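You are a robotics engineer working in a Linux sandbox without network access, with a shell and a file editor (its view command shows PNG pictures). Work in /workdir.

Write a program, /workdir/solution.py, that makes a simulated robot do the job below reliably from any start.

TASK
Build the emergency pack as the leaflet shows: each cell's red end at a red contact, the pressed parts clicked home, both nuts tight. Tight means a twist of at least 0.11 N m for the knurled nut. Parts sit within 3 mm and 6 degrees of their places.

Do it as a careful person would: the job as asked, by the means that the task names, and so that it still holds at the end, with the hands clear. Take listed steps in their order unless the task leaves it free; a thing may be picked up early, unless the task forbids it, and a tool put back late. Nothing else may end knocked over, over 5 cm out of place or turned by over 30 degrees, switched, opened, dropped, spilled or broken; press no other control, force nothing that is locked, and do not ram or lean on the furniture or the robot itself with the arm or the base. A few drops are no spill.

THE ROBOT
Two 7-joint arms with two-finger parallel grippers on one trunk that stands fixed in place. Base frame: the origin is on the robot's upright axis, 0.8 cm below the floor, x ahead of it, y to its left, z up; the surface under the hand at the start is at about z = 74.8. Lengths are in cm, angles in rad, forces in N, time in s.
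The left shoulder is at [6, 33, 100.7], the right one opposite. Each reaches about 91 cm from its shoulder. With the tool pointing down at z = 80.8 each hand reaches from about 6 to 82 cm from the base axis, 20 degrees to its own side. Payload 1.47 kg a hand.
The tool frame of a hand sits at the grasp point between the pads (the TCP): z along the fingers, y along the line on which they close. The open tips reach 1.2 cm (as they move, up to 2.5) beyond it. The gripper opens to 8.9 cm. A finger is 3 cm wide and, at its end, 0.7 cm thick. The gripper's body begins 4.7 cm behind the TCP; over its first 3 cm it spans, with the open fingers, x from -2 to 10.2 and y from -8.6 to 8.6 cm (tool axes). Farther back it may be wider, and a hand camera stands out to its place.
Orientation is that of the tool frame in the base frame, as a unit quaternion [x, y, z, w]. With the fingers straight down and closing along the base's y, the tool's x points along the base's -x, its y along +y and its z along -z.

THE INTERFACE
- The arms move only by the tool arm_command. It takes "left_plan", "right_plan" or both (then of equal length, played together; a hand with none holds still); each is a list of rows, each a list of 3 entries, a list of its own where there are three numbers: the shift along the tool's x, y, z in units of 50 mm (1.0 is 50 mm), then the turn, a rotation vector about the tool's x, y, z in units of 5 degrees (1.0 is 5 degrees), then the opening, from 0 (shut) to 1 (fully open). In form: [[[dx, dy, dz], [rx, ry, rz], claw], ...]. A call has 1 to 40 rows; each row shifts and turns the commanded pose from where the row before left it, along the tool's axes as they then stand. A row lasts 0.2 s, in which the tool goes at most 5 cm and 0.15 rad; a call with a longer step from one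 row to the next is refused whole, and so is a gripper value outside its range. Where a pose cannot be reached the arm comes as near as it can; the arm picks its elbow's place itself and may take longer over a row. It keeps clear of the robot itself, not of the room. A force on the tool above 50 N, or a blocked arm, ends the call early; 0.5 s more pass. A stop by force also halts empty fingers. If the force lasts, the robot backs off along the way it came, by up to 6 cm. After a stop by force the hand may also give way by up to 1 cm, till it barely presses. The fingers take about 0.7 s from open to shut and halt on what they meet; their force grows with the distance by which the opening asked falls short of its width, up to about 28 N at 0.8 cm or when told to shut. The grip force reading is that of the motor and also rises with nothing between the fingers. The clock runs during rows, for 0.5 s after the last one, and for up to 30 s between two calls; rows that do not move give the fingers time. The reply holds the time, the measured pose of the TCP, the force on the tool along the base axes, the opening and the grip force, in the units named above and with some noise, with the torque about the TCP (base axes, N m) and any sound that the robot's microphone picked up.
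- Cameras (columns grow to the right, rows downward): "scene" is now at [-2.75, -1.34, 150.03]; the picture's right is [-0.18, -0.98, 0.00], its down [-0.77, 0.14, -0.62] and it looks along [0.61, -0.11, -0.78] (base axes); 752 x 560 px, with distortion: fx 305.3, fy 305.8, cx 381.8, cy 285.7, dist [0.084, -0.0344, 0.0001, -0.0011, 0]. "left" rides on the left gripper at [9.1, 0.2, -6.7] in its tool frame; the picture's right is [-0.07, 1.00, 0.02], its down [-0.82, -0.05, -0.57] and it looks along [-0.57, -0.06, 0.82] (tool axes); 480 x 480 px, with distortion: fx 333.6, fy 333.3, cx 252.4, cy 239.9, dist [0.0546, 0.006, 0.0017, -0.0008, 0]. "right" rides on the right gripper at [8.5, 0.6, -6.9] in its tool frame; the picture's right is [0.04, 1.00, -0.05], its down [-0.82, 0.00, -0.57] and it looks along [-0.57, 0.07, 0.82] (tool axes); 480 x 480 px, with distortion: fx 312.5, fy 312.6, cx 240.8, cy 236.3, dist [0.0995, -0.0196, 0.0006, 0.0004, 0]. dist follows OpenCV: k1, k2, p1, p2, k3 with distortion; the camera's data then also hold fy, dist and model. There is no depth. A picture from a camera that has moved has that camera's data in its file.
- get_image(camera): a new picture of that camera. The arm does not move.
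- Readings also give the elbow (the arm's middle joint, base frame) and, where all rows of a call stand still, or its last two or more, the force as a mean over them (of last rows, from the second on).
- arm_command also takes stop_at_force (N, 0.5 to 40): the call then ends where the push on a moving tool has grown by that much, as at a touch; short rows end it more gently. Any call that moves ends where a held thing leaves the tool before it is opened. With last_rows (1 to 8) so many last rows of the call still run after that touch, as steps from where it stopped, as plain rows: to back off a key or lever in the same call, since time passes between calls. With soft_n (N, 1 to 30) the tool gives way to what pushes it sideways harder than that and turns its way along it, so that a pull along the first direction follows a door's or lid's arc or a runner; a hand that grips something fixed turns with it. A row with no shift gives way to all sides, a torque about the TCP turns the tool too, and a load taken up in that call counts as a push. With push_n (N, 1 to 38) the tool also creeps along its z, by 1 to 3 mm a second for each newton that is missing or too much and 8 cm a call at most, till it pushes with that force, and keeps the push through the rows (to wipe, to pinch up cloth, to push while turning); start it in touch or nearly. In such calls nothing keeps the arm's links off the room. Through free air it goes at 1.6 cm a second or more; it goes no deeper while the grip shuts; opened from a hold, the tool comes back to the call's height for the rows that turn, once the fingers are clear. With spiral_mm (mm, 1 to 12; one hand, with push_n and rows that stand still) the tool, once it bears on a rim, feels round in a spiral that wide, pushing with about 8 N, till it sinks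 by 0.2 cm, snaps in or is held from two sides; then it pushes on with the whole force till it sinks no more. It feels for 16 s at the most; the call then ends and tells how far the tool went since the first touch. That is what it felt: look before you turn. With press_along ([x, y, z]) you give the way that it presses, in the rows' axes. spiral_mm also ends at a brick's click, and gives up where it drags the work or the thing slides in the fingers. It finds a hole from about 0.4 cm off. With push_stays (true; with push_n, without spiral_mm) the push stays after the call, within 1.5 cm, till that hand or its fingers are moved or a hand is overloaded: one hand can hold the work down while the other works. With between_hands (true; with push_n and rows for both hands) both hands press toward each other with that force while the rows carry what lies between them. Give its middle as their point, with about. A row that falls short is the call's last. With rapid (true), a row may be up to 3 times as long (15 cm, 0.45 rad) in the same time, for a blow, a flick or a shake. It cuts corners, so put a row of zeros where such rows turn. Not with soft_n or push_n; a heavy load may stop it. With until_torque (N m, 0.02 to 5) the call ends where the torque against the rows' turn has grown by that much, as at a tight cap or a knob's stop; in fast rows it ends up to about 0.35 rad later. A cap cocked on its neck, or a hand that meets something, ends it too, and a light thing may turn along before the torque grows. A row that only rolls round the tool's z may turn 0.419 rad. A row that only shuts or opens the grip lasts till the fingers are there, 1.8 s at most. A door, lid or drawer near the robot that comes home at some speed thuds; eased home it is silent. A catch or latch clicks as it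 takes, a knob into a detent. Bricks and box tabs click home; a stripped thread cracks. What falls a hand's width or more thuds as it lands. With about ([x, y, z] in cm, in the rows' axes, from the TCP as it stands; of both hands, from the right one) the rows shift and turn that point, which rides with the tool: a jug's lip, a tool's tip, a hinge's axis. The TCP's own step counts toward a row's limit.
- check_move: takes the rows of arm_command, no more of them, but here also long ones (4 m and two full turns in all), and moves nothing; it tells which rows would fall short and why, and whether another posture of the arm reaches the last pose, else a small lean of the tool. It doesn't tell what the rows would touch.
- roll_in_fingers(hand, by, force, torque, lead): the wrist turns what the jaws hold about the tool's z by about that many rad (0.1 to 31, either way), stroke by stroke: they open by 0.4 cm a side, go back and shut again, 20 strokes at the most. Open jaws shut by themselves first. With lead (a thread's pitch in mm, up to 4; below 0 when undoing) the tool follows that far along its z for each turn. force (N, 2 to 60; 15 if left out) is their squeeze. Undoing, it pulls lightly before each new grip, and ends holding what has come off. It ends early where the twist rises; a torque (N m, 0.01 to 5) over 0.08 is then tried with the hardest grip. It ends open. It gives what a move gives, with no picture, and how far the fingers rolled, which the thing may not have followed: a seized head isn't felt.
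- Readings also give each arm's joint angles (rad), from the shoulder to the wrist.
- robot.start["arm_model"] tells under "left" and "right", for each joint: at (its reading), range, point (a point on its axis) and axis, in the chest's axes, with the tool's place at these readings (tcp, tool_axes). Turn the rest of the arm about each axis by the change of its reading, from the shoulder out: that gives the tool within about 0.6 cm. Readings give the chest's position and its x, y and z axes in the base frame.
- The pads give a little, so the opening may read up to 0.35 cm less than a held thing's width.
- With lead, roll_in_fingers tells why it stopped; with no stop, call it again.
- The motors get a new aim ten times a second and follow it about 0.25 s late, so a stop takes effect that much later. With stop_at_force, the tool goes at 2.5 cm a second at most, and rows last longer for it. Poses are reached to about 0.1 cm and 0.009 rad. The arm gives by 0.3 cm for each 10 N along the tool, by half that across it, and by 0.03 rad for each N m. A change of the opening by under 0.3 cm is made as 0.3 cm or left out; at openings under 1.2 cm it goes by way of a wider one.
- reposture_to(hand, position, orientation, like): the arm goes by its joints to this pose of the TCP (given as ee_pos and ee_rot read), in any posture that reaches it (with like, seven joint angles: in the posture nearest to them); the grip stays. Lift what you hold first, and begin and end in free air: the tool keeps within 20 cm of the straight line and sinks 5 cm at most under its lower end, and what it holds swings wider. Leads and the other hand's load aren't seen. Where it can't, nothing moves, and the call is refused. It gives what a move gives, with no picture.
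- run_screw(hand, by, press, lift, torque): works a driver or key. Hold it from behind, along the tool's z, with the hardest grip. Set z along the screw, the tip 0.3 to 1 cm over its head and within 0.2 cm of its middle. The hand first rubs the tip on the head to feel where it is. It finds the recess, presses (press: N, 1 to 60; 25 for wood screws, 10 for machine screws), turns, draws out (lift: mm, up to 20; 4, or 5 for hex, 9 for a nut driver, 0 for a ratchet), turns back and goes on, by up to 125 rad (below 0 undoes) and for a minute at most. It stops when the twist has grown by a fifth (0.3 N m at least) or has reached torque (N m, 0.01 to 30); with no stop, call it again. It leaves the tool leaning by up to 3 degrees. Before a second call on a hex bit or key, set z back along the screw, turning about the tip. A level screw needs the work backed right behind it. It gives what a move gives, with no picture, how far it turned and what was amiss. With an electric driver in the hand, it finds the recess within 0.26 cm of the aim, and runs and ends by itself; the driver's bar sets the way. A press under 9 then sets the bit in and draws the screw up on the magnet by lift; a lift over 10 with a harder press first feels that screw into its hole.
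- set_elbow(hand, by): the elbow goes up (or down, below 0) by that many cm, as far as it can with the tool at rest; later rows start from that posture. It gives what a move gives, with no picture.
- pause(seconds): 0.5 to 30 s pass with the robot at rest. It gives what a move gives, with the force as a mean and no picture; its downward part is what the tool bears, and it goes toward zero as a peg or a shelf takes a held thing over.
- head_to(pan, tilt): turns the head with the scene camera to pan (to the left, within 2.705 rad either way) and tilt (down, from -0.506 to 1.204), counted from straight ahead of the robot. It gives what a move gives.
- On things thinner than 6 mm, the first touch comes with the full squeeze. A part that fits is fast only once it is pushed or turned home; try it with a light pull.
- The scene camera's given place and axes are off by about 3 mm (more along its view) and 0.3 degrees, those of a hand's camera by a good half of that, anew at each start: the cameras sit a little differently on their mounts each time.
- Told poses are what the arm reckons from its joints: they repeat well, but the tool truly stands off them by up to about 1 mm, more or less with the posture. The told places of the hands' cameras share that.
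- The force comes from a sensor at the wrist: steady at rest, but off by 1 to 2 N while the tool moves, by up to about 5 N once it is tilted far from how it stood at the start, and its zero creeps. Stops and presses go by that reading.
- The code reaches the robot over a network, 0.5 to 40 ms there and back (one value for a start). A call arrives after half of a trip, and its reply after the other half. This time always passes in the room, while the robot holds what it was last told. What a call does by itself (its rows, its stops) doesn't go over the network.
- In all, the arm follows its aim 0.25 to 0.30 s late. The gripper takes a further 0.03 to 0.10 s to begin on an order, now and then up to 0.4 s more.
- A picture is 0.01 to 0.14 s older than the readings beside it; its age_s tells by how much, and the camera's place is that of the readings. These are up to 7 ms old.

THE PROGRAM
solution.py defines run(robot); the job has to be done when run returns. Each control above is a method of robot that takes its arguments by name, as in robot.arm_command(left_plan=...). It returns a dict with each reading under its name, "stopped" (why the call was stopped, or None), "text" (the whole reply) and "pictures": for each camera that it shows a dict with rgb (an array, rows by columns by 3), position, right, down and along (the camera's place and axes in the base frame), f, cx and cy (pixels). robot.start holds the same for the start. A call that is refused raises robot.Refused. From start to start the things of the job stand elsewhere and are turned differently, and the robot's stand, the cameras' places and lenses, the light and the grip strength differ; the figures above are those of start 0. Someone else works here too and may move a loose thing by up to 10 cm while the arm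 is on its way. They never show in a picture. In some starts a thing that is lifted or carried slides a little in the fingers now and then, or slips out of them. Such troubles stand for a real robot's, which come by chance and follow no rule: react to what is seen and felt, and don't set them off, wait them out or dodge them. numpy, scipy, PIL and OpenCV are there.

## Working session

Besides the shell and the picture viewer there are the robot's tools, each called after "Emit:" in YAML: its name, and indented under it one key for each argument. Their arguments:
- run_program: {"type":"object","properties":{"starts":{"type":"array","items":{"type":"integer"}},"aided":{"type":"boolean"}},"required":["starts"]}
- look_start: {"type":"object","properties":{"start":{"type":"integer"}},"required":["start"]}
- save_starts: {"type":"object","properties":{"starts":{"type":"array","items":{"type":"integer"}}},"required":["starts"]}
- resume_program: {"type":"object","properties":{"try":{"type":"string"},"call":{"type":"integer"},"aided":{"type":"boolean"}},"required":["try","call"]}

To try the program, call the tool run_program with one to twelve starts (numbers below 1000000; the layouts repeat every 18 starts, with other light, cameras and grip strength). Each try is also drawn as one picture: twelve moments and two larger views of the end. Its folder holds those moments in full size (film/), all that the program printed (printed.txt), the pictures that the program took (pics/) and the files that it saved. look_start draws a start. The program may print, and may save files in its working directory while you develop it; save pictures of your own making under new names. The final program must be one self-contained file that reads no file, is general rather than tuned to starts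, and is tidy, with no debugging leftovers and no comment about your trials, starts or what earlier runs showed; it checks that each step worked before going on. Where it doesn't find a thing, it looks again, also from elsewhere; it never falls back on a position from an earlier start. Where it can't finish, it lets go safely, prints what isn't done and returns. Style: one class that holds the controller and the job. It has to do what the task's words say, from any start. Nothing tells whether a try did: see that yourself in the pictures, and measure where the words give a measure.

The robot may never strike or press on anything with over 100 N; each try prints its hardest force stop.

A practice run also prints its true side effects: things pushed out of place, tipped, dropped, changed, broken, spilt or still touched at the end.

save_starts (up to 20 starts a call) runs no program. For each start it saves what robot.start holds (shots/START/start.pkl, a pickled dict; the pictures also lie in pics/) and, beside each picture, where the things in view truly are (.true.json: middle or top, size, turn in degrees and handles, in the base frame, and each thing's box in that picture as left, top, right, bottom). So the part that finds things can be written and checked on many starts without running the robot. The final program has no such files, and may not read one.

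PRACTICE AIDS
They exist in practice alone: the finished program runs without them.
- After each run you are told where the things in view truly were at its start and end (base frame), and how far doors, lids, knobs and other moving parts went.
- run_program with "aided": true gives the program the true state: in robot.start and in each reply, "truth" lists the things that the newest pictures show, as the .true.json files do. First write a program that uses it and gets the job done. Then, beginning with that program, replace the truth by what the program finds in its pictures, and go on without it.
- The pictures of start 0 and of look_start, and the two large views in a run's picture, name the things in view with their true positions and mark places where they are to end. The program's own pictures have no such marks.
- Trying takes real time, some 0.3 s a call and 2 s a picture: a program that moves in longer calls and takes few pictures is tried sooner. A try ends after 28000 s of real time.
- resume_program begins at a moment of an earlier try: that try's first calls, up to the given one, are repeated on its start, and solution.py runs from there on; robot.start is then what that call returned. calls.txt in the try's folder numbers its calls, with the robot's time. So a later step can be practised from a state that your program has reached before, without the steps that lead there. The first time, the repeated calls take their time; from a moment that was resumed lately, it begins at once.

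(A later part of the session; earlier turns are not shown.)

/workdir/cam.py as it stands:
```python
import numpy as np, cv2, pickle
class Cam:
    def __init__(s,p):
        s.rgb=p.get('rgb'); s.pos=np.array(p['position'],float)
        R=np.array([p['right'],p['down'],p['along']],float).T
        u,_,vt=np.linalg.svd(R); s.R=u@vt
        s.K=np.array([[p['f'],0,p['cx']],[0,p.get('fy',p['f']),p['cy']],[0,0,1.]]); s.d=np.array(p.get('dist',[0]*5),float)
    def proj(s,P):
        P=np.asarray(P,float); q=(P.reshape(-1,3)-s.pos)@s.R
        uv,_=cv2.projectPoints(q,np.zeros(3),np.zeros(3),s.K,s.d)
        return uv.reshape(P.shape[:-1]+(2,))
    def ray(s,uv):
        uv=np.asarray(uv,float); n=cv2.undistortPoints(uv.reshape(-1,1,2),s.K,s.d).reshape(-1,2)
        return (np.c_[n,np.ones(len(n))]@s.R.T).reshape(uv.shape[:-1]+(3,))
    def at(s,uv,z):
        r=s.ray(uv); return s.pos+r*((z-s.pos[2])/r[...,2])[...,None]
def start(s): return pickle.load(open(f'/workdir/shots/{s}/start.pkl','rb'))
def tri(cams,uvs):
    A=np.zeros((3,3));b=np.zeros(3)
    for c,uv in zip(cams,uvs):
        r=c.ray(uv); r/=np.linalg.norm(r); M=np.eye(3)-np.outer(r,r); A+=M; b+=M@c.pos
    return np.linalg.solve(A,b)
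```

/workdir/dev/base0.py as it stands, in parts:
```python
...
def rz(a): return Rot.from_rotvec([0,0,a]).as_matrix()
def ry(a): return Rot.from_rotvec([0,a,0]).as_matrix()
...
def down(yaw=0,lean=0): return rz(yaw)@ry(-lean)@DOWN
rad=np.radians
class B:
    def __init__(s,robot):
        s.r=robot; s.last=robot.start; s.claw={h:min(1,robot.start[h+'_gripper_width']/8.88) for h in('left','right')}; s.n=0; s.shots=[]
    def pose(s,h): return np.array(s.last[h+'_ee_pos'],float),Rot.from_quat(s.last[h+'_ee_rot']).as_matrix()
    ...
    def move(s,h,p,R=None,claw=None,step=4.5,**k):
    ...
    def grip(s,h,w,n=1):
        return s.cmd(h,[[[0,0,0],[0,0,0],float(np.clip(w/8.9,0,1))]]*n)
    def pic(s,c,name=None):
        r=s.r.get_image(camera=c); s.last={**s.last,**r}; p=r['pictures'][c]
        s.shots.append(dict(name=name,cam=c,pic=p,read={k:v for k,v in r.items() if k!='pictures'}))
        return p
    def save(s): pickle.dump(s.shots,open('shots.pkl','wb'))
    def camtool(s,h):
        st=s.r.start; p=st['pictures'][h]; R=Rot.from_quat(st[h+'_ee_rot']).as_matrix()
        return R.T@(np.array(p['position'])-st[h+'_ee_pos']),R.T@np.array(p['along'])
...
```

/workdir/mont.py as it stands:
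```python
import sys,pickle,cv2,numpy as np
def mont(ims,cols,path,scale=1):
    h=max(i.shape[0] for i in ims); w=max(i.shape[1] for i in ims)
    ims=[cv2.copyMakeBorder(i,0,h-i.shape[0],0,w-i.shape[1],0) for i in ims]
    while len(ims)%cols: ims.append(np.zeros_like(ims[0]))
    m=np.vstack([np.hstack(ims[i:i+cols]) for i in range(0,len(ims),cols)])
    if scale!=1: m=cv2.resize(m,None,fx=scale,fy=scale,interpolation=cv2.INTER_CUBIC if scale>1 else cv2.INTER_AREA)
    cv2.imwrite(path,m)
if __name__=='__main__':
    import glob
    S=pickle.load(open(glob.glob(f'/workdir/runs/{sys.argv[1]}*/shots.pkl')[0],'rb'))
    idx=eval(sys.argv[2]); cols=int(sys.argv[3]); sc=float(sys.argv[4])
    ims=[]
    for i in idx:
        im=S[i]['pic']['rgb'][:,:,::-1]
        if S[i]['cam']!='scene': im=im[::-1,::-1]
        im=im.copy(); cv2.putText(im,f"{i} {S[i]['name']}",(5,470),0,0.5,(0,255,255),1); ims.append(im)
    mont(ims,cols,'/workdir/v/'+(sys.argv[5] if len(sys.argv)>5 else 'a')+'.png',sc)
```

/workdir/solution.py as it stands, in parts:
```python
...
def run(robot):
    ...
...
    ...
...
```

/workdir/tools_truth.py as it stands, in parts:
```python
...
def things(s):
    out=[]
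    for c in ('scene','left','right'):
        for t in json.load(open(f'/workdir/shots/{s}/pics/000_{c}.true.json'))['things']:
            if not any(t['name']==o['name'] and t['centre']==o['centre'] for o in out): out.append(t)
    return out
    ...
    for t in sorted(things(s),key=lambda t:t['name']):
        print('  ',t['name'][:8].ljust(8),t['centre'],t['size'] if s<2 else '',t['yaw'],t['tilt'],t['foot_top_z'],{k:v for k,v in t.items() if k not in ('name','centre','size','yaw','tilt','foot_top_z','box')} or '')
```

View /workdir/v/a.png

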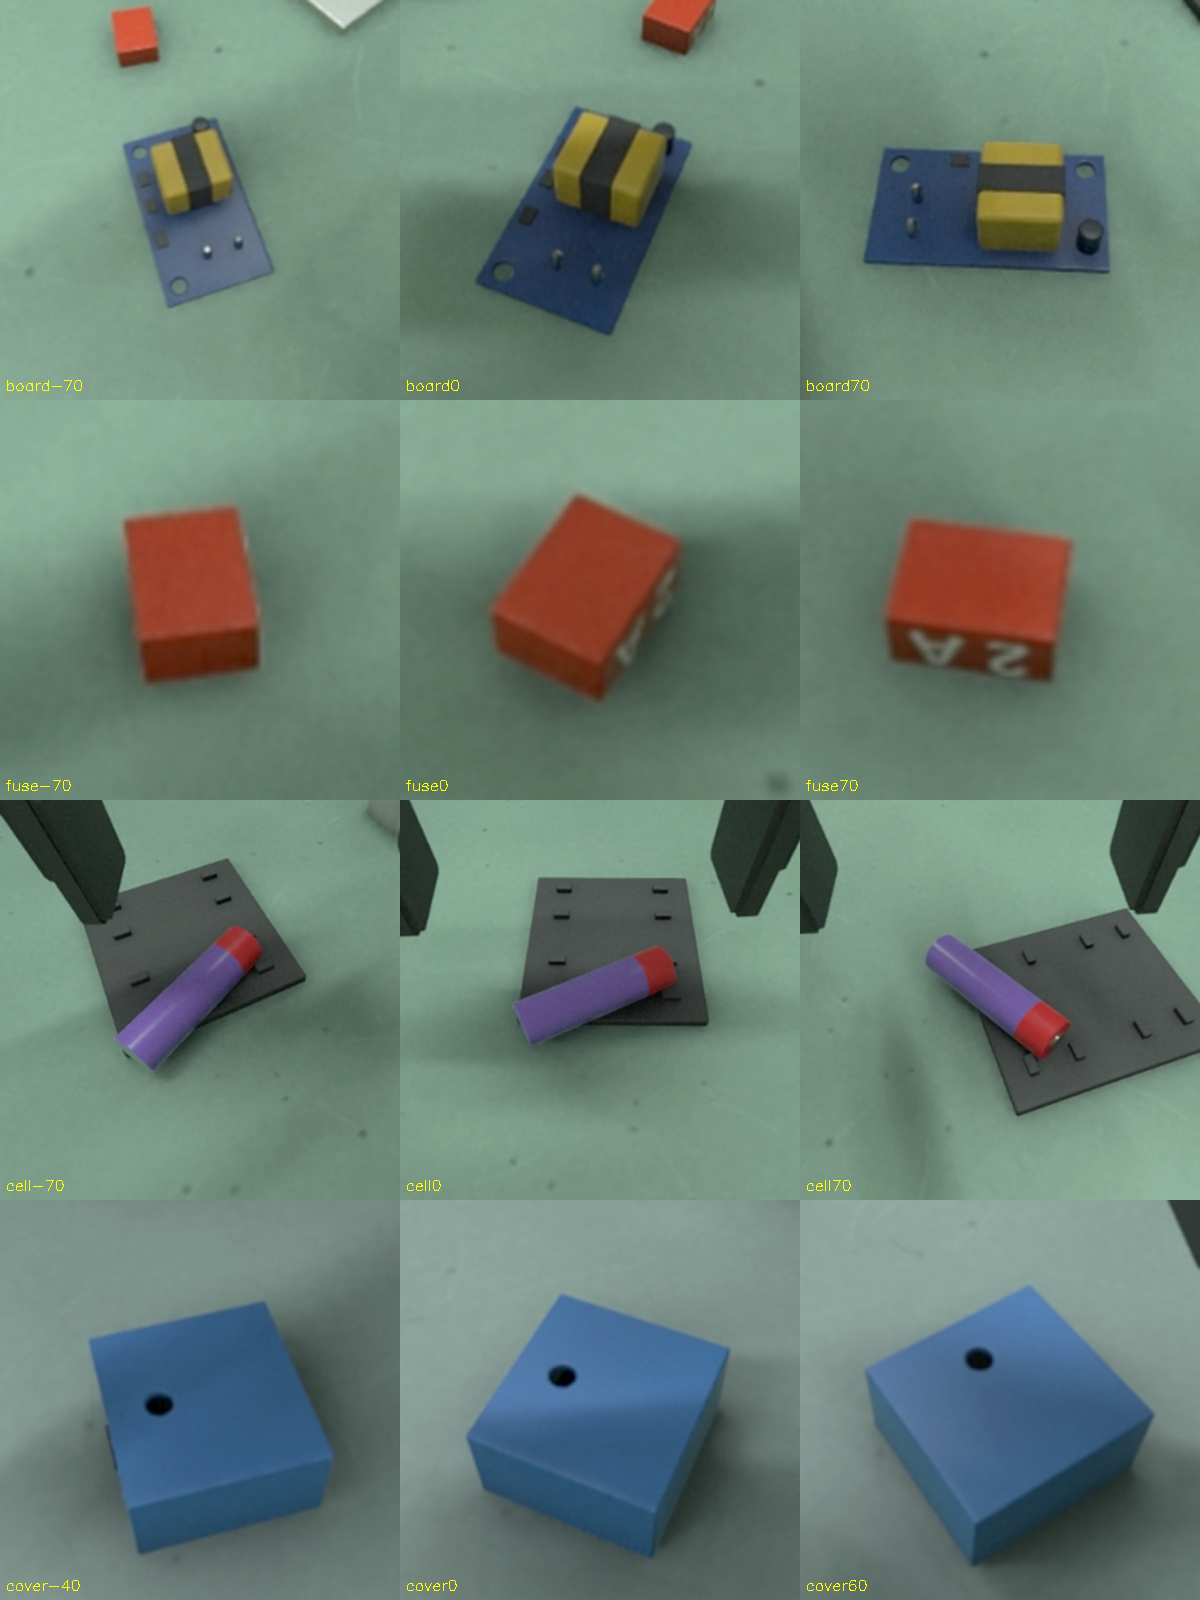

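View /workdir/v/b.png

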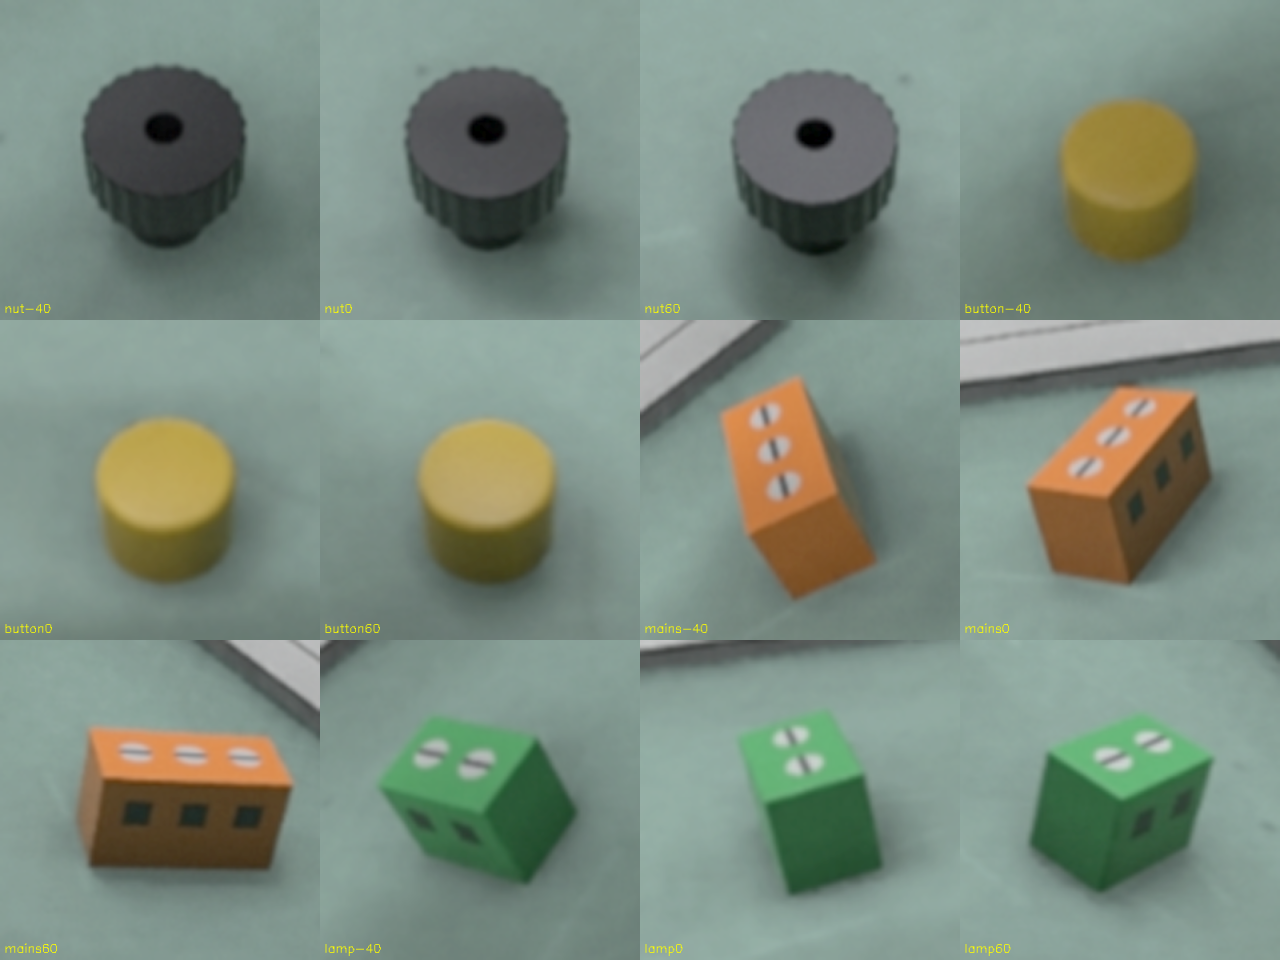

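```bash
cd /workdir; cat >> dev/base0.py <<'E'
def rotvec(v):
    a=np.linalg.norm(v)
    if a<1e-12: return np.eye(3)
    x,y,z=np.asarray(v)/a; K=np.array([[0,-z,y],[z,0,-x],[-y,x,0]])
    return np.eye(3)+np.sin(a)*K+(1-np.cos(a))*K@K
def logrot(R): return cv2.Rodrigues(np.ascontiguousarray(R))[0].ravel()
class Kin:
    def __init__(s,st,h):
        m=st['arm_model'][h]; C=np.array(st['chest axes']).T; o=np.array(st['chest position'])
        s.q0=np.array(m['at']); s.rng=np.array(m['range']); s.P=np.array(m['point'])@C.T+o; A=np.array(m['axis'])@C.T; s.A=A/np.linalg.norm(A,axis=1)[:,None]
        s.tcp=C@m['tcp']+o; u,_,v=np.linalg.svd(C@np.array(m['tool_axes']).T); s.R=u@v; s.side=1 if h=='left' else -1
    def fk(s,q):
        R=np.eye(3);t=np.zeros(3);P=[];A=[]
        for p,a,d in zip(s.P,s.A,q-s.q0):
            P.append(R@p+t);A.append(R@a); Q=rotvec(a*d); t=t+R@(p-Q@p); R=R@Q
        return R@s.tcp+t,R@s.R,np.array(P),np.array(A)
    def ik(s,p,R,j3=0.,seed=None):
        d=p-s.P[0]; az=np.arctan2(d[1],d[0])
        if seed is None:
            q=np.array([az*s.A[0,2],0.5,j3,1.8,0,1.3,0]); Rq=s.fk(q)
            q[6]=np.arctan2(np.cross(Rq[1][:,0],R[:,0])@Rq[3][6],Rq[1][:,0]@R[:,0])
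        else: q=np.array(seed,float)
        fr=[0,1,3,4,5,6]
        for i in range(60):
            t,Q,P,A=s.fk(q); e=np.r_[p-t,30*logrot(R@Q.T)]; n=np.linalg.norm(e)
            if n<0.01: break
            J=np.c_[np.cross(A,t-P),30*A].T[:,fr]
            dq=np.linalg.solve(J.T@J+(0.5+n)*np.eye(6),J.T@e); q[fr]+=dq*min(1,0.5/np.abs(dq).max()); q[3]=min(q[3],2.72)
        q[6]=(q[6]+np.pi)%(2*np.pi)-np.pi
        return q,n
E
cat > /tmp/k.py <<'E'
exec(open('/workdir/dev/base0.py').read())
st=pickle.load(open('/workdir/shots/1/start.pkl','rb'))
for h in ('left','right'):
    k=Kin(st,h); sg=k.side
    for p,y,l in (([45,33*sg,90],90,0),([45,33*sg,90],-90,0),([62,0,80],90,0),([76,33*sg,76],180,0),([78,33*sg,76],180,0),([90,33*sg,76],180,-45),([35,20*sg,100],90,0)):
        t=time.time(); q,n=k.ik(np.array(p,float),down(rad(y),rad(l))); print(h,p,y,np.round(q,2),round(n,3),np.round(k.fk(q)[2][3],1),round(time.time()-t,4))
E
python3 /tmp/k.py
cat > dev/e3.py <<'E'
def run(robot):
    b=B(robot); K={h:Kin(robot.start,h) for h in('left','right')}
    def show(h,tag): 
        r=b.last; print(tag,r['t'],r[h+'_ee_pos'],r[h+'_ee_rot'],r[h+'_joint angles'],r[h+'_elbow'],r[h+'_wrist_force'],r[h+'_gripper_width'],r['stopped'])
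    def go(h,p,R,j3=0):
        q,n=K[h].ik(np.array(p,float),R,j3); print('ik',np.round(q,3),n)
        t=time.time()
        try: b.last=robot.reposture_to(hand=h,position=list(map(float,p)),orientation=Rot.from_matrix(R).as_quat().tolist(),like=q.tolist())
        except robot.Refused as e: print('refused',e)
        show(h,f'go {time.time()-t:.1f}')
    b.last=robot.head_to(pan=-1.2,tilt=0.7); b.pic('scene','w0')
    go('right',[45,-15,100],down(rad(-60))); print(b.last['text'])
    b.pic('scene','w1')
    for p in ([45,-15,90],[45,-15,80],[45,-15,90],[50,-5,90],[45,-15,90]):
        b.move('right',p,down(rad(-60))); show('right','mv')
    for i in range(4): b.move('right',[45,-15,90],down(rad(-60))); show('right','fix')
    for y in (-120,-180,-120,-60): b.move('right',[45,-15,90],down(rad(y))); show('right','yaw')
    b.last=robot.pause(seconds=2); show('right','pause')
    b.move('right',[44,-5,79],down(rad(-60)))
    for w in (8.9,7,5.5,4.5,3.5,2.5,1.5,0):
        b.grip('right',w); b.move('right',[44,-5,77],down(rad(-60))); b.pic('right',f'w{w}'); b.shots[-1]['read']=dict(b.last,pictures=None)
        b.move('right',[44,-5,73.5],down(rad(-60)),step=0.1,stop_at_force=3); show('right',f'touch {w}')
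        if w==0: print(b.last['text'])
        b.move('right',[44,-5,77],down(rad(-60)))
    b.move('right',[44,-5,95],down(rad(-60)))
    go('right',[45,-10,100],down(rad(90)))
    go('right',[45,-10,100],down(rad(180)))
    b.last=robot.head_to(pan=-0.2,tilt=0.7); b.pic('scene','w2')
    c,a=b.camtool('left'); R=down(rad(-90),rad(55)); go('left',np.array([48,-10,106])-R@(a*28+c),R); b.pic('left','side'); b.shots[-1]['read']=dict(b.last,pictures=None)
    go('right',[45,-10,100],down(rad(90))); b.pic('left','back'); b.shots[-1]['read']=dict(b.last,pictures=None)
    b.grip('right',3.5); b.pic('left','back35'); b.shots[-1]['read']=dict(b.last,pictures=None)
    b.grip('right',8.9); b.pic('left','back89'); b.shots[-1]['read']=dict(b.last,pictures=None)
    b.save()
E
cat dev/base0.py dev/e3.py > solution.py
```

```text
left [45, 33, 90] 90 [-0.   -0.18  0.    2.44 -0.    0.88 -1.57] 0.002 [  6.   33.  130.5] 0.0018
left [45, 33, 90] -90 [-0.   -0.18  0.    2.44 -0.    0.88  1.57] 0.002 [  6.   33.  130.5] 0.001
left [62, 0, 80] 90 [ 0.53  0.8   0.    1.37 -0.    0.98 -1.04] 0.001 [ 27.2  20.5 117.4] 0.0009
left [76, 33, 76] 180 [-0.    1.09  0.    0.96 -0.    1.09 -0.  ] 0.001 [ 34.4  33.  109.6] 0.0011
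left [78, 33, 76] 180 [-0.    1.26  0.    0.65 -0.    1.23 -0.  ] 0.006 [ 35.5  33.  104.7] 0.0012
left [90, 33, 76] 180 [-0.    1.3   0.    0.95  0.    0.11 -0.  ] 0.0 [ 35.6  33.  103.5] 0.0013
left [35, 20, 100] 90 [ 0.42 -0.55  0.    2.45 -0.    1.24 -1.15] 0.001 [ -3.8  37.4 128.5] 0.001
right [45, -33, 90] 90 [ 0.   -0.18  0.    2.44  0.    0.88  1.57] 0.002 [  6.  -33.  130.5] 0.0009
right [45, -33, 90] -90 [ 0.   -0.18  0.    2.44  0.    0.88 -1.57] 0.002 [  6.  -33.  130.5] 0.0009
right [62, 0, 80] 90 [ 0.53  0.8   0.    1.36 -0.    0.98  2.1 ] 0.001 [ 27.2 -20.5 117.4] 0.0008
right [76, -33, 76] 180 [ 0.    1.09  0.    0.96 -0.    1.09  0.  ] 0.001 [ 34.4 -33.  109.5] 0.001
right [78, -33, 76] 180 [ 0.    1.26  0.    0.64 -0.    1.24  0.  ] 0.006 [ 35.5 -33.  104.6] 0.0011
right [90, -33, 76] 180 [ 0.    1.3   0.    0.95 -0.    0.11  0.  ] 0.0 [ 35.6 -33.  103.5] 0.0013
right [35, -20, 100] 90 [ 0.42 -0.55  0.    2.45  0.    1.24  1.99] 0.001 [ -3.8 -37.4 128.5] 0.001
```

Emit:
run_program:
  starts: [1]
  aided: true

```text
start 1: the program ran to its end; ended at 96 s after 72 calls; force stops 0; side effects: none; picture: runs/006_start1/film.png
truly, at the start (base frame, cm): end cover middle [57.5, -24.3, 74.6], turned 59.0 degrees; end cover middle [69.1, -32.7, 74.6], turned 102.0 degrees; charger board middle [59.6, 31.1, 74.2], turned 153.0 degrees; plug-in fuse middle [65.9, 28.1, 73.9], turned -124.0 degrees; battery cell middle [69.2, 38.8, 74.8], turned -67.0 degrees; battery cell middle [90.7, 31.2, 74.3], turned 33.0 degrees; mains terminal middle [75.4, -13.9, 74.1], turned -123.0 degrees; lamp terminal middle [75.7, -5.0, 74.1], turned 99.0 degrees; long hood middle [73.7, 12.4, 75.2], turned -94.0 degrees; test button middle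 [52.4, 3.0, 74.0], turned 132.0 degrees; knurled nut middle [35.6, -14.4, 74.5], turned -132.0 degrees; knurled nut middle [72.3, -21.3, 74.5], turned -176.0 degrees; pack chassis middle [62.9, 4.0, 76.0], turned -95.0 degrees
truly, at the end (base frame, cm): end cover middle [57.5, -24.3, 74.6], turned 59.0 degrees; end cover middle [69.1, -32.7, 74.6], turned 102.0 degrees; charger board middle [59.6, 31.1, 74.2], turned 153.0 degrees; plug-in fuse middle [65.9, 28.1, 73.9], turned -124.0 degrees; battery cell middle [69.2, 38.8, 74.8], turned -67.0 degrees; battery cell middle [90.7, 31.2, 74.3], turned 33.0 degrees; lamp terminal middle [75.7, -5.0, 74.1], turned 99.0 degrees; long hood middle [73.7, 12.4, 75.2], turned -94.0 degrees; test button middle [52.4, 3.0, 74.0], turned 132.0 degrees; knurled nut middle [35.6, -14.4, 74.5], turned -132.0 degrees; knurled nut middle [72.3, -21.3, 74.5], turned -176.0 degrees; pack chassis middle [62.9, 4.0, 76.0], turned -95.0 degrees
n the row's line, as far along as the tool got
move right [44.  -5.  73.5] err [0.04 0.07 2.36] [ 0.1  -0.06 -0.1 ] t 74.5
touch 0 74.5 [44.04, -4.93, 75.86] [0.501, 0.866, 0.001, 0.0] [0.527, 0.374, 0.105, 2.236, -0.077, 0.532, -1.403] [19.2, -24.71, 126.1] [-0.1, 0.3, 0.4] 0.0 stopped in row 13 (right hand): the force on the tool changed by as much as was asked; the commanded pose now lies on the row's line, as far along as the tool got
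t: 74.5
left_ee_pos: [42.16, 19.11, 103.15]
left_ee_rot: [0.0, 1.0, 0.0, 0.0]
left_wrist_force: [0.2, 0.4, 0.2]
left_moment: [-0.05, 0.04, 0.01]
left_gripper_width: 8.87
left_finger_force: 0.0
left_joint angles: [1.339, -0.475, -0.801, 2.155, -0.344, 1.344, -2.464]
left_elbow: [7.29, 43.8, 128.42]
right_ee_pos: [44.04, -4.93, 75.86]
right_ee_rot: [0.501, 0.866, 0.001, 0.0]
right_wrist_force: [-0.1, 0.3, 0.4]
right_moment: [-0.04, -0.05, 0.0]
right_gripper_width: 0.0
right_finger_force: 22.7
right_joint angles: [0.527, 0.374, 0.105, 2.236, -0.077, 0.532, -1.403]
right_elbow: [19.2, -24.71, 126.1]
right joints allow a turn about the tool's z of: [5.236, -2.269]
chest position: [-0.01, -0.01, 100.7]
chest axes: [[1.0, 0.0, 0.0], [0.0, 1.0, 0.0], [0.0, 0.0, 1.0]]
head pan, tilt: [-1.199, 0.698]
stopped in row 13 (right hand): the force on the tool changed by as much as was asked; the commanded pose now lies on the row's line, as far along as the tool got
move right [44 -5 77] err [ 0.01 -0.1  -0.01] [ 0.1  -0.06 -0.1 ] t 75.2
move right [44 -5 95] err [-0.13  0.12  0.02] [-0.1   0.06  0.25] t 76.8
ik [ 0.533 -0.075  0.     2.03   0.     1.187  2.104] 0.0023089676851913094
go 3.0 81.5 [44.96, -9.96, 100.01] [0.708, -0.706, 0.0, 0.002] [0.372, -0.073, 0.159, 2.026, 0.01, 1.192, 2.093] [8.5, -31.09, 130.3] [-0.3, 0.3, -0.1] 0.0 None
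ik [ 0.533 -0.075  0.     2.03   0.     1.187  0.533] 0.002314539277268015
go 2.0 84.0 [45.01, -10.01, 100.0] [1.0, 0.0, -0.001, 0.0] [0.408, -0.075, 0.12, 2.03, 0.01, 1.189, 0.524] [8.49, -31.2, 130.31] [-0.2, 0.4, -0.1] 0.0 None
ik [ 0.187 -0.135  0.     2.061  1.029  1.221  1.372] 0.00033157638184431125
go 3.3 90.8 [48.95, 6.95, 110.37] [0.629, 0.626, -0.326, 0.327] [0.239, -0.133, -0.049, 2.059, 1.023, 1.216, 1.37] [7.29, 32.91, 130.41] [0.3, 0.5, 0.0] 8.87 None
ik [ 0.533 -0.075  0.     2.03   0.     1.187  2.104] 0.0023089676851913094
go 1.5 93.3 [45.0, -10.01, 100.0] [0.708, -0.706, 0.0, -0.001] [0.346, -0.079, 0.182, 2.033, 0.016, 1.185, 2.089] [8.4, -31.11, 130.3] [-0.3, 0.2, -0.1] 0.0 None
```

```bash
cd /workdir; grep -E "^(go|mv|fix|yaw|touch|pause|move|ik)" runs/006_start1/printed.txt | cut -c1-190 | head -62; python3 mont.py 006 "[0,1,10]" 2 0.9;  python3 mont.py 006 "[2,6,9,11,12,13]" 3 1 b
```

```text
ik [ 0.433 -0.153  0.     2.112  0.     1.183 -1.662] 0.004812122564713787
go 1.0 3.6 [44.99, -15.0, 99.98] [0.502, 0.865, -0.001, 0.0] [0.443, -0.152, -0.009, 2.11, -0.002, 1.185, -1.656] [6.7, -32.71, 130.5] [0.0, 0.4, 0.4] 8.87 None
move right [ 45 -15  90] err [-0.04  0.03 -0.03] [-0.1   0.06 -0.  ] t 4.8
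mv 4.8 [44.96, -14.97, 89.97] [0.5, 0.866, -0.001, 0.0] [0.44, -0.045, -0.007, 2.297, 0.0, 0.892, -1.66] [9.48, -31.41, 130.2] [-0.2, 0.0, 0.2] 8.87 None
move right [ 45 -15  80] err [0.09 0.08 0.03] [-0.1   0.06 -0.  ] t 6.0
mv 6.0 [45.09, -14.92, 80.03] [0.5, 0.866, -0.001, 0.0] [0.433, 0.162, 0.002, 2.384, 0.0, 0.597, -1.662] [15.0, -28.81, 128.81] [0.1, 0.0, 0.3] 8.87 None
move right [ 45 -15  90] err [-0.12 -0.13  0.01] [ 0.08 -0.31  0.51] t 7.1
mv 7.1 [44.88, -15.13, 90.01] [0.496, 0.868, 0.002, 0.002] [0.422, -0.056, 0.009, 2.309, 0.0, 0.883, -1.672] [9.3, -31.49, 130.2] [0.0, 0.4, 0.0] 8.87 None
move right [50 -5 90] err [ 0.07  0.05 -0.01] [ 0.27  0.24 -0.26] t 8.3
mv 8.3 [50.07, -4.95, 89.99] [0.502, 0.865, 0.001, -0.003] [0.49, 0.243, 0.079, 1.937, -0.014, 0.963, -1.513] [16.48, -26.89, 127.89] [-0.7, -0.1, -0.3] 8.87 None
move right [ 45 -15  90] err [ 0.02 -0.04  0.02] [-0.11 -0.2  -0.16] t 9.5
mv 9.5 [45.02, -15.04, 90.02] [0.501, 0.865, 0.0, 0.002] [0.401, -0.049, 0.03, 2.3, -0.002, 0.887, -1.658] [9.5, -31.4, 130.22] [-0.2, 0.2, -0.2] 8.87 None
move right [ 45 -15  90] err [ 0.05 -0.05  0.03] [-0.11 -0.2   0.25] t 10.3
fix 10.3 [45.05, -15.05, 90.03] [0.498, 0.867, 0.0, 0.002] [0.401, -0.047, 0.03, 2.299, -0.002, 0.888, -1.665] [9.5, -31.32, 130.21] [0.3, 0.3, -0.2] 8.87 None
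move right [ 45 -15  90] err [-0.04  0.04  0.  ] [ 0.19  0.55 -0.26] t 11.0
fix 11.0 [44.96, -14.96, 90.0] [0.502, 0.865, -0.001, -0.005] [0.401, -0.044, 0.03, 2.292, 0.009, 0.899, -1.665] [9.59, -31.3, 130.18] [-0.1, 0.2, -0.1] 8.87 None
move right [ 45 -15  90] err [-0.02  0.01  0.01] [-0.11 -0.2   0.25] t 11.8
fix 11.8 [44.98, -14.99, 90.01] [0.498, 0.867, 0.0, 0.002] [0.403, -0.049, 0.031, 2.3, -0.002, 0.888, -1.663] [9.47, -31.29, 130.18] [0.1, 0.2, -0.1] 8.87 None
move right [ 45 -15  90] err [-0.02  0.02  0.  ] [-0.16 -0.04  0.16] t 12.6
fix 12.6 [44.98, -14.98, 90.0] [0.499, 0.867, -0.001, 0.001] [0.403, -0.047, 0.031, 2.3, -0.002, 0.888, -1.663] [9.47, -31.29, 130.18] [-0.2, 0.2, 0.0] 8.87 None
move right [ 45 -15  90] err [ 0.05 -0.07  0.  ] [ 0.11 -0.2  -0.1 ] t 14.8
yaw 14.8 [45.05, -15.07, 90.0] [0.866, 0.499, 0.002, 0.0] [0.368, -0.049, 0.061, 2.302, 0.003, 0.885, -0.618] [9.38, -31.3, 130.2] [0.0, 0.2, 0.0] 8.87 None
move right [ 45 -15  90] err [ 0.02  0.02 -0.05] [ 0.34  0.34 -0.23] t 16.9
yaw 16.9 [45.02, -14.98, 89.95] [1.0, -0.002, -0.003, -0.003] [0.337, -0.045, 0.091, 2.297, 0.014, 0.892, 0.426] [9.5, -31.29, 130.21] [0.0, -0.1, -0.1] 8.87 None
move right [ 45 -15  90] err [0.   0.04 0.09] [-0.31  0.08  0.26] t 19.1
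yaw 19.1 [45.0, -14.96, 90.09] [0.865, 0.502, -0.002, 0.002] [0.358, -0.047, 0.077, 2.293, -0.002, 0.897, -0.618] [9.5, -31.29, 130.21] [-0.2, 0.1, -0.2] 8.87 None
move right [ 45 -15  90] err [0.   0.08 0.  ] [0.16 0.04 0.1 ] t 21.3
yaw 21.3 [45.0, -14.92, 90.0] [0.499, 0.866, 0.001, -0.001] [0.374, -0.047, 0.059, 2.299, 0.007, 0.888, -1.669] [9.5, -31.29, 130.21] [0.2, -0.1, 0.1] 8.87 None
pause 23.8 [45.02, -14.97, 90.0] [0.5, 0.866, 0.002, -0.001] [0.374, -0.047, 0.058, 2.299, 0.007, 0.888, -1.667] [9.5, -31.29, 130.21] [0.2, 0.0, 0.1] 8.87 None
move right [44 -5 79] err [-0.03  0.05 -0.1 ] [-0.43 -0.28 -0.1 ] t 25.1
move right [44 -5 77] err [ 0.   -0.06  0.02] [ 0.1  -0.06 -0.  ] t 26.7
move right [44.  -5.  73.5] err [ 0.05 -0.02  1.18] [ 0.1  -0.06 -0.  ] t 32.4
touch 8.9 32.4 [44.05, -5.02, 74.68] [0.5, 0.866, 0.001, 0.0] [0.553, 0.403, 0.077, 2.238, -0.059, 0.501, -1.417] [19.71, -24.1, 125.6] [0.0, 0.0, 0.6] 8.87 stopped in row 26 (right hand): t
move right [44 -5 77] err [-0.01 -0.03  0.02] [ 0.16  0.04 -0.1 ] t 33.1
move right [44 -5 77] err [-0.03  0.   -0.01] [ 0.11  0.2  -0.  ] t 34.9
move right [44.  -5.  73.5] err [0.05 0.02 1.81] [-0.26  0.02 -0.  ] t 39.3
touch 7 39.3 [44.05, -4.98, 75.31] [0.5, 0.866, -0.002, 0.001] [0.553, 0.389, 0.08, 2.232, -0.068, 0.525, -1.408] [19.42, -24.29, 125.79] [-0.5, -0.2, 0.3] 7.0 stopped in row 20 (right hand)
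move right [44 -5 77] err [-0.02  0.   -0.05] [ 0.26 -0.02 -0.  ] t 40.2
move right [44 -5 77] err [ 0.02 -0.02  0.06] [-0.27 -0.24 -0.  ] t 41.9
move right [44.  -5.  73.5] err [-0.03 -0.02  2.15] [-0.21 -0.14 -0.  ] t 45.7
touch 5.5 45.7 [43.97, -5.02, 75.65] [0.5, 0.866, -0.001, 0.002] [0.548, 0.377, 0.086, 2.238, -0.072, 0.529, -1.405] [19.08, -24.48, 126.0] [-0.1, 0.0, 0.4] 5.47 stopped in row 16 (right han
move right [44 -5 77] err [0.01 0.03 0.  ] [ 0.26 -0.02 -0.  ] t 46.4
move right [44 -5 77] err [0.02 0.03 0.  ] [ 0.26 -0.02 -0.  ] t 48.2
move right [44.  -5.  73.5] err [-0.04 -0.04  2.29] [-0.04  0.16 -0.  ] t 51.5
touch 4.5 51.5 [43.96, -5.04, 75.79] [0.5, 0.866, -0.001, -0.001] [0.538, 0.375, 0.093, 2.236, -0.066, 0.536, -1.414] [19.1, -24.6, 126.11] [-0.2, 0.1, 0.8] 4.49 stopped in row 14 (right han
move right [44 -5 77] err [ 0.06 -0.04  0.02] [-0.04  0.16 -0.  ] t 52.3
move right [44 -5 77] err [-0.02  0.1  -0.09] [-0.04  0.16 -0.  ] t 54.0
move right [44.  -5.  73.5] err [-0.01  0.12  2.39] [-0.04  0.16 -0.  ] t 57.4
touch 3.5 57.4 [43.99, -4.88, 75.89] [0.5, 0.866, -0.001, -0.001] [0.536, 0.375, 0.098, 2.232, -0.068, 0.539, -1.408] [19.1, -24.59, 126.1] [-0.3, 0.3, 0.1] 3.47 stopped in row 14 (right han
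move right [44 -5 77] err [-0.03 -0.04  0.  ] [ 0.18 -0.37 -0.  ] t 58.1
move right [44 -5 77] err [ 0.08 -0.02 -0.01] [-0.1   0.06 -0.  ] t 59.9
move right [44.  -5.  73.5] err [ 0.05 -0.02  2.45] [-0.1   0.06 -0.  ] t 63.2
touch 2.5 63.2 [44.05, -5.02, 75.95] [0.5, 0.866, -0.001, 0.0] [0.531, 0.372, 0.099, 2.234, -0.07, 0.539, -1.41] [19.11, -24.7, 126.11] [-0.2, 0.1, 0.8] 2.48 stopped in row 14 (right hand): 
move right [44 -5 77] err [-0.03 -0.03 -0.04] [-0.1   0.06 -0.  ] t 64.0
move right [44 -5 77] err [-0.04  0.08 -0.01] [-0.1   0.06 -0.  ] t 65.7
move right [44.  -5.  73.5] err [0.   0.1  2.45] [-0.1   0.06 -0.  ] t 68.8
touch 1.5 68.8 [44.0, -4.9, 75.95] [0.5, 0.866, -0.001, 0.0] [0.529, 0.374, 0.103, 2.234, -0.073, 0.539, -1.405] [19.1, -24.71, 126.09] [-0.2, 0.1, 0.4] 1.5 stopped in row 13 (right hand): t
move right [44 -5 77] err [-0.04 -0.08  0.  ] [ 0.1  -0.06 -0.16] t 69.6
move right [44 -5 77] err [ 0.04  0.06 -0.02] [ 0.1  -0.06 -0.  ] t 71.3
move right [44.  -5.  73.5] err [0.04 0.07 2.36] [ 0.1  -0.06 -0.1 ] t 74.5
touch 0 74.5 [44.04, -4.93, 75.86] [0.501, 0.866, 0.001, 0.0] [0.527, 0.374, 0.105, 2.236, -0.077, 0.532, -1.403] [19.2, -24.71, 126.1] [-0.1, 0.3, 0.4] 0.0 stopped in row 13 (right hand): t
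move right [44 -5 77] err [ 0.01 -0.1  -0.01] [ 0.1  -0.06 -0.1 ] t 75.2
```

View /workdir/v/a.png

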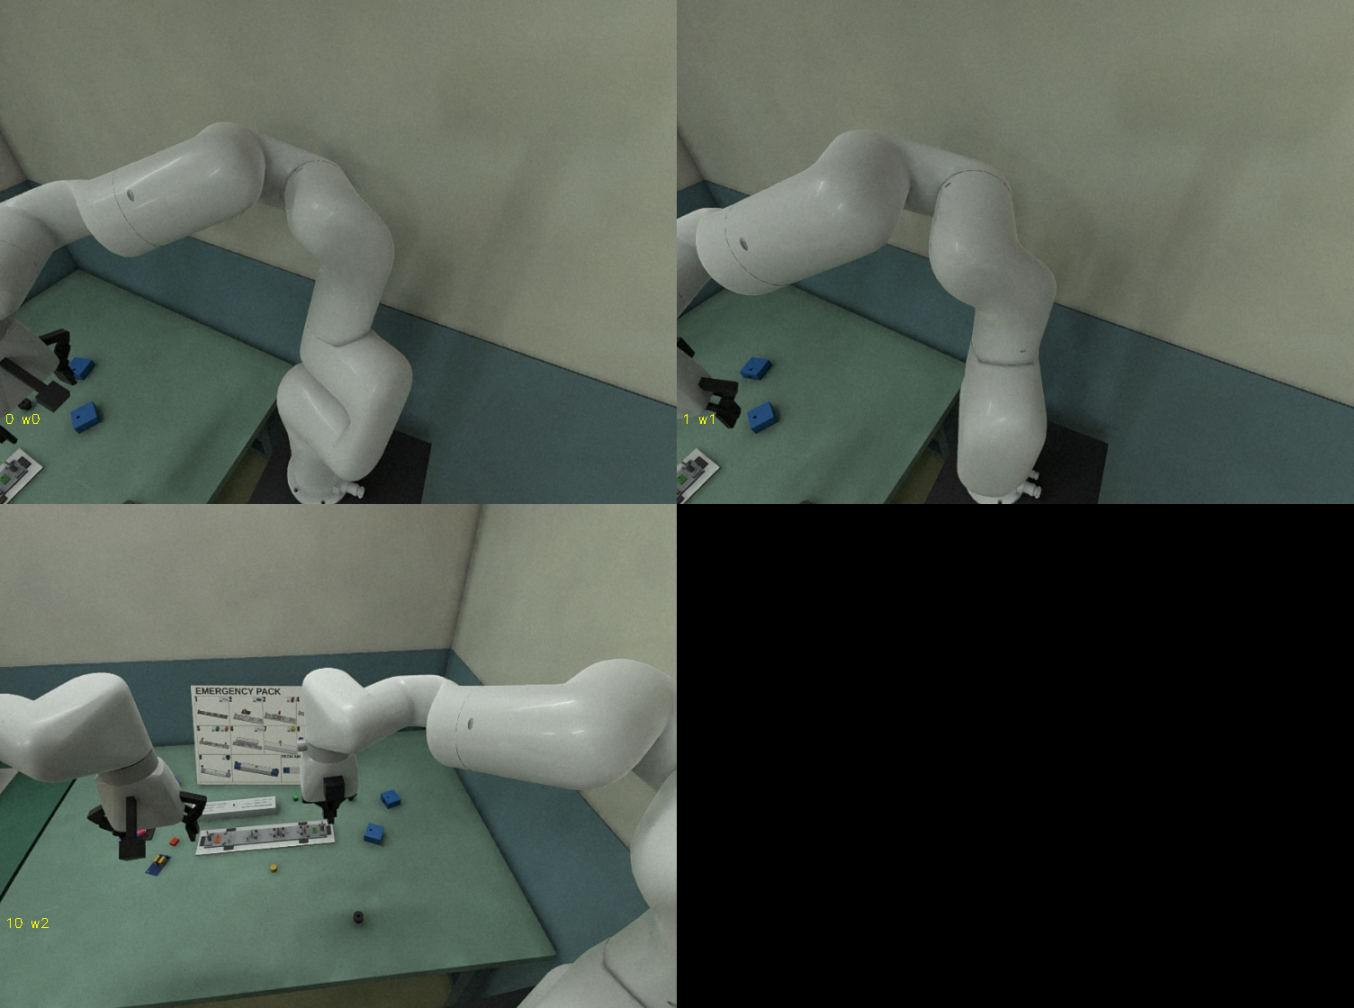

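View /workdir/v/b.png

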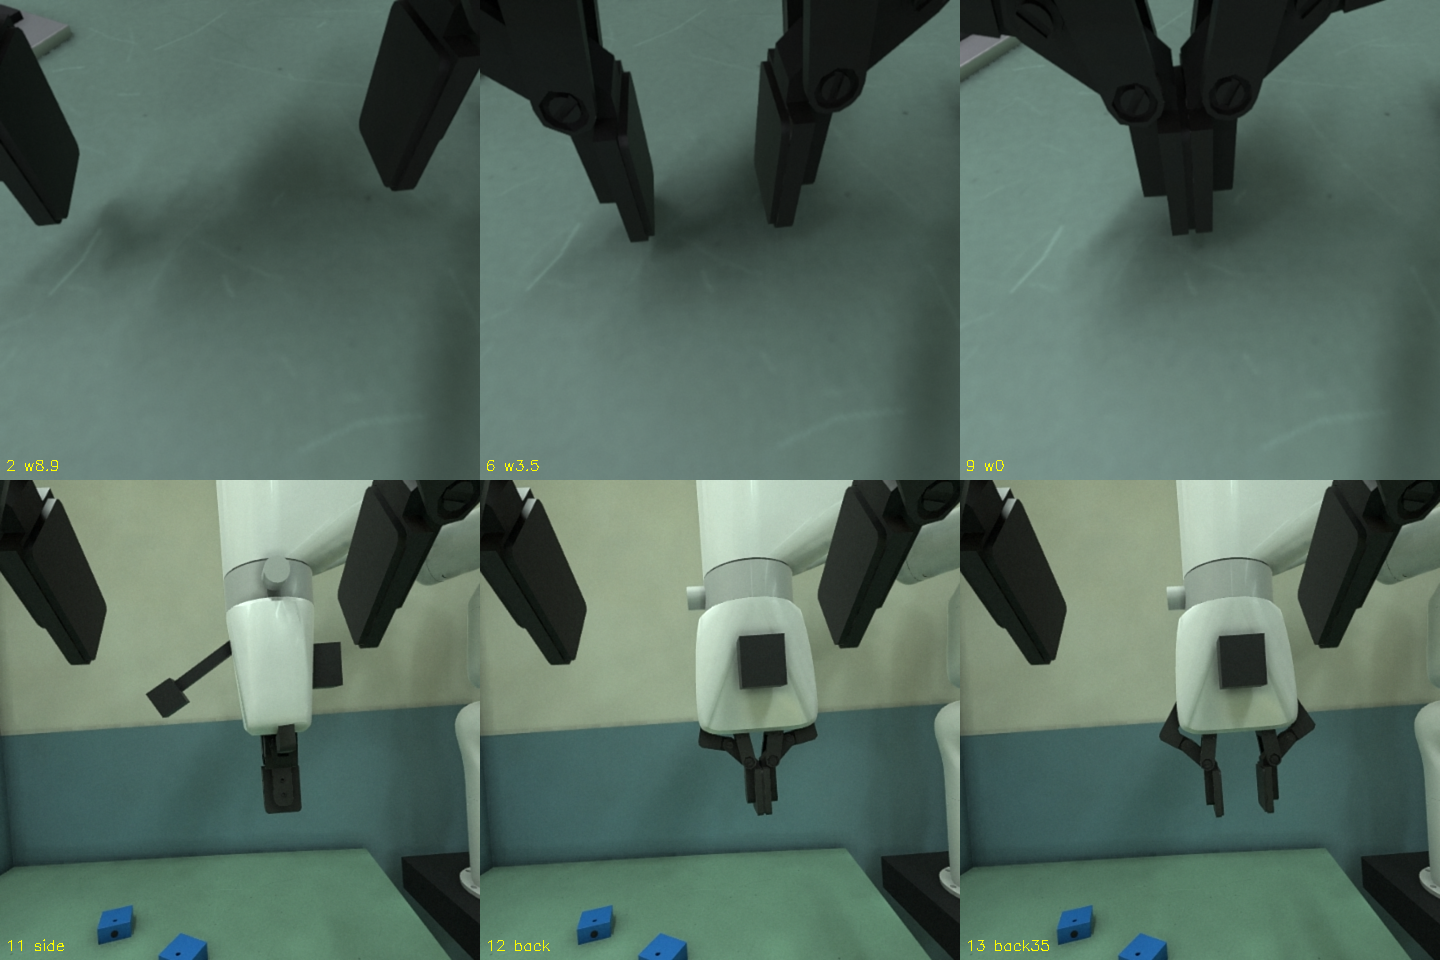

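```bash
cd /workdir; cat > /tmp/t.py <<'E'
import sys; sys.path.insert(0,'/workdir')
from cam import *; from mont import mont; from tools_truth import things
ims=[]
for s in range(18):
    c=Cam(start(s)['pictures']['scene']); z=np.median([t['foot_top_z'][0] for t in things(s)])
    X,Y=np.meshgrid(np.arange(125,0,-0.5),np.arange(85,-80,-0.5),indexing='ij')
    uv=c.proj(np.dstack([X,Y,0*X+z])).astype(np.float32)
    im=cv2.remap(c.rgb,uv[...,0],uv[...,1],1)[:,:,::-1].copy()
    for y in (-40,-50,-60,-70,60,70): cv2.line(im,(int((85-y)*2),150),(int((85-y)*2),250),(0,0,255) if y==-50 else (0,255,255),1)
    cv2.putText(im,str(s),(5,20),0,0.7,(0,0,255),2); ims.append(im)
mont(ims,5,'v/a.png')
E
python3 /tmp/t.py
```

```text
(no output)
```

View /workdir/v/a.png

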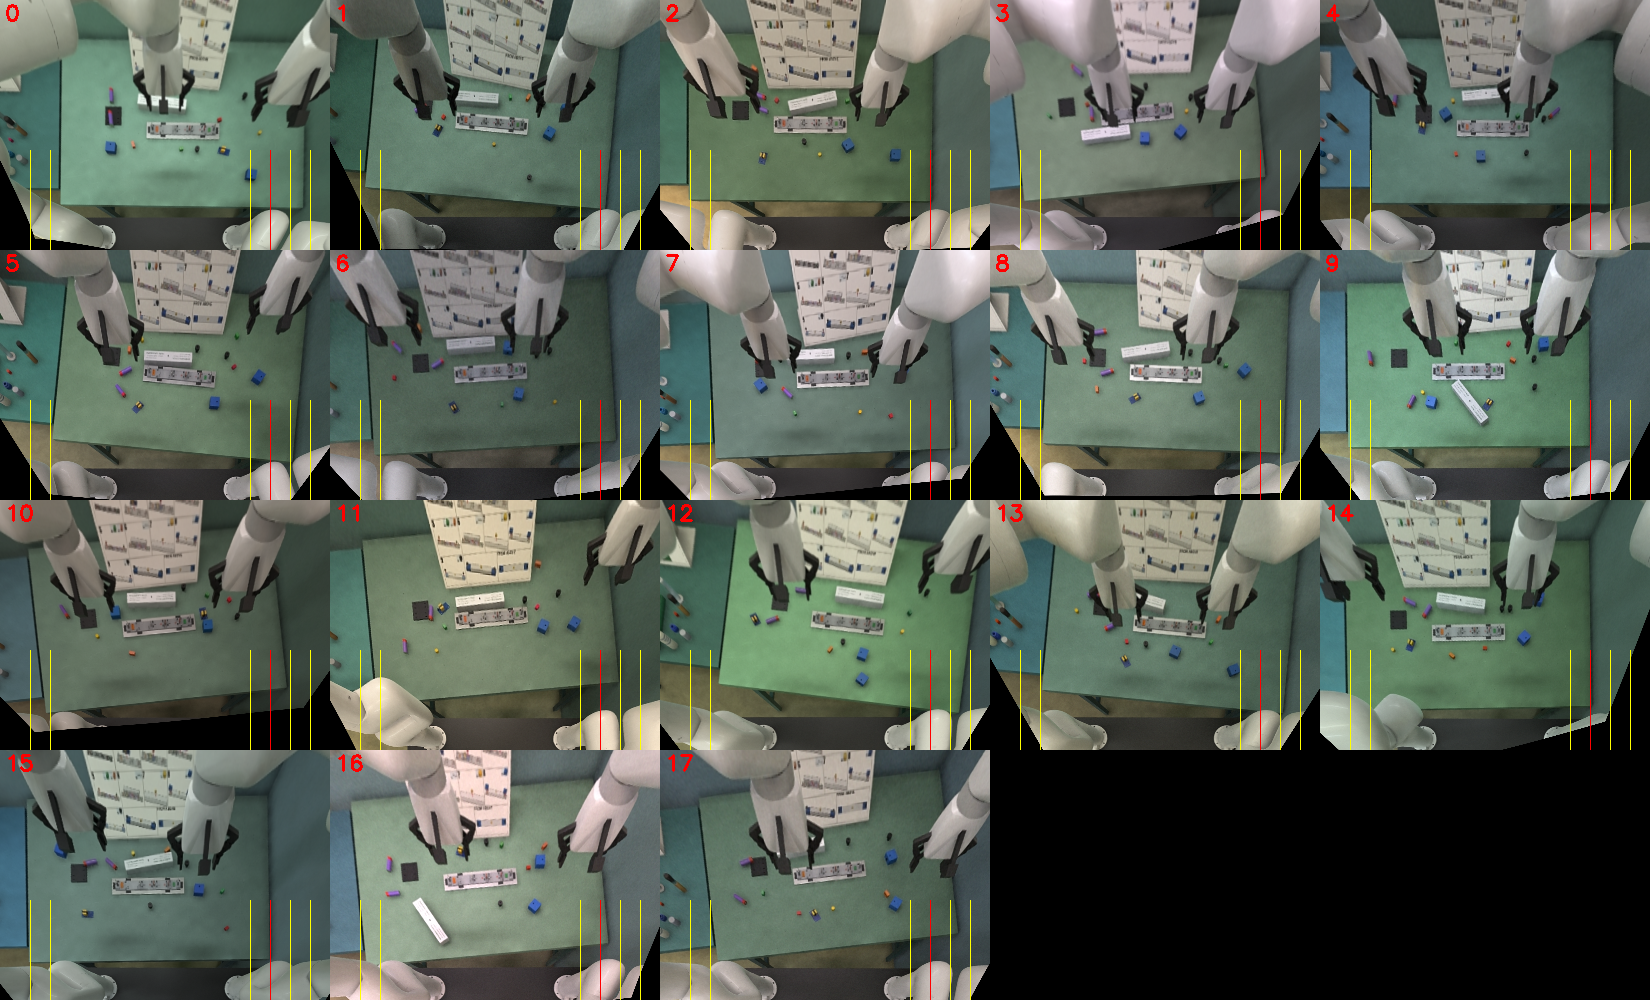

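```bash
cd /workdir
cat > dev/e4.py <<'E'
def run(robot):
    b=B(robot); K={h:Kin(robot.start,h) for h in('left','right')}
    def go(h,p,R,j3=0):
        q,n=K[h].ik(np.array(p,float),R,j3)
        try: b.last=robot.reposture_to(hand=h,position=list(map(float,p)),orientation=Rot.from_matrix(R).as_quat().tolist(),like=q.tolist())
        except robot.Refused as e: print('refused',h,p,e)
        if b.last['stopped']: print(b.last['stopped'])
    t=time.time()
    go('right',[50,-28,108],down(rad(-60))); go('left',[50,38,108],down(rad(60)))
    for h,y in (('right',-30),('left',38),('left',3)):
        for x,l in ((48,0),(62,0),(66,35)):
            go(h,[x,y,108],rz(0)@ry(rad(-l))@down(np.pi)); b.pic(h,f's{y}_{x}'); b.shots[-1]['read']=dict(b.last,pictures=None)
    print(time.time()-t)
    b.save()
E
cat dev/base0.py dev/e4.py > solution.py
```

```text
(no output)
```

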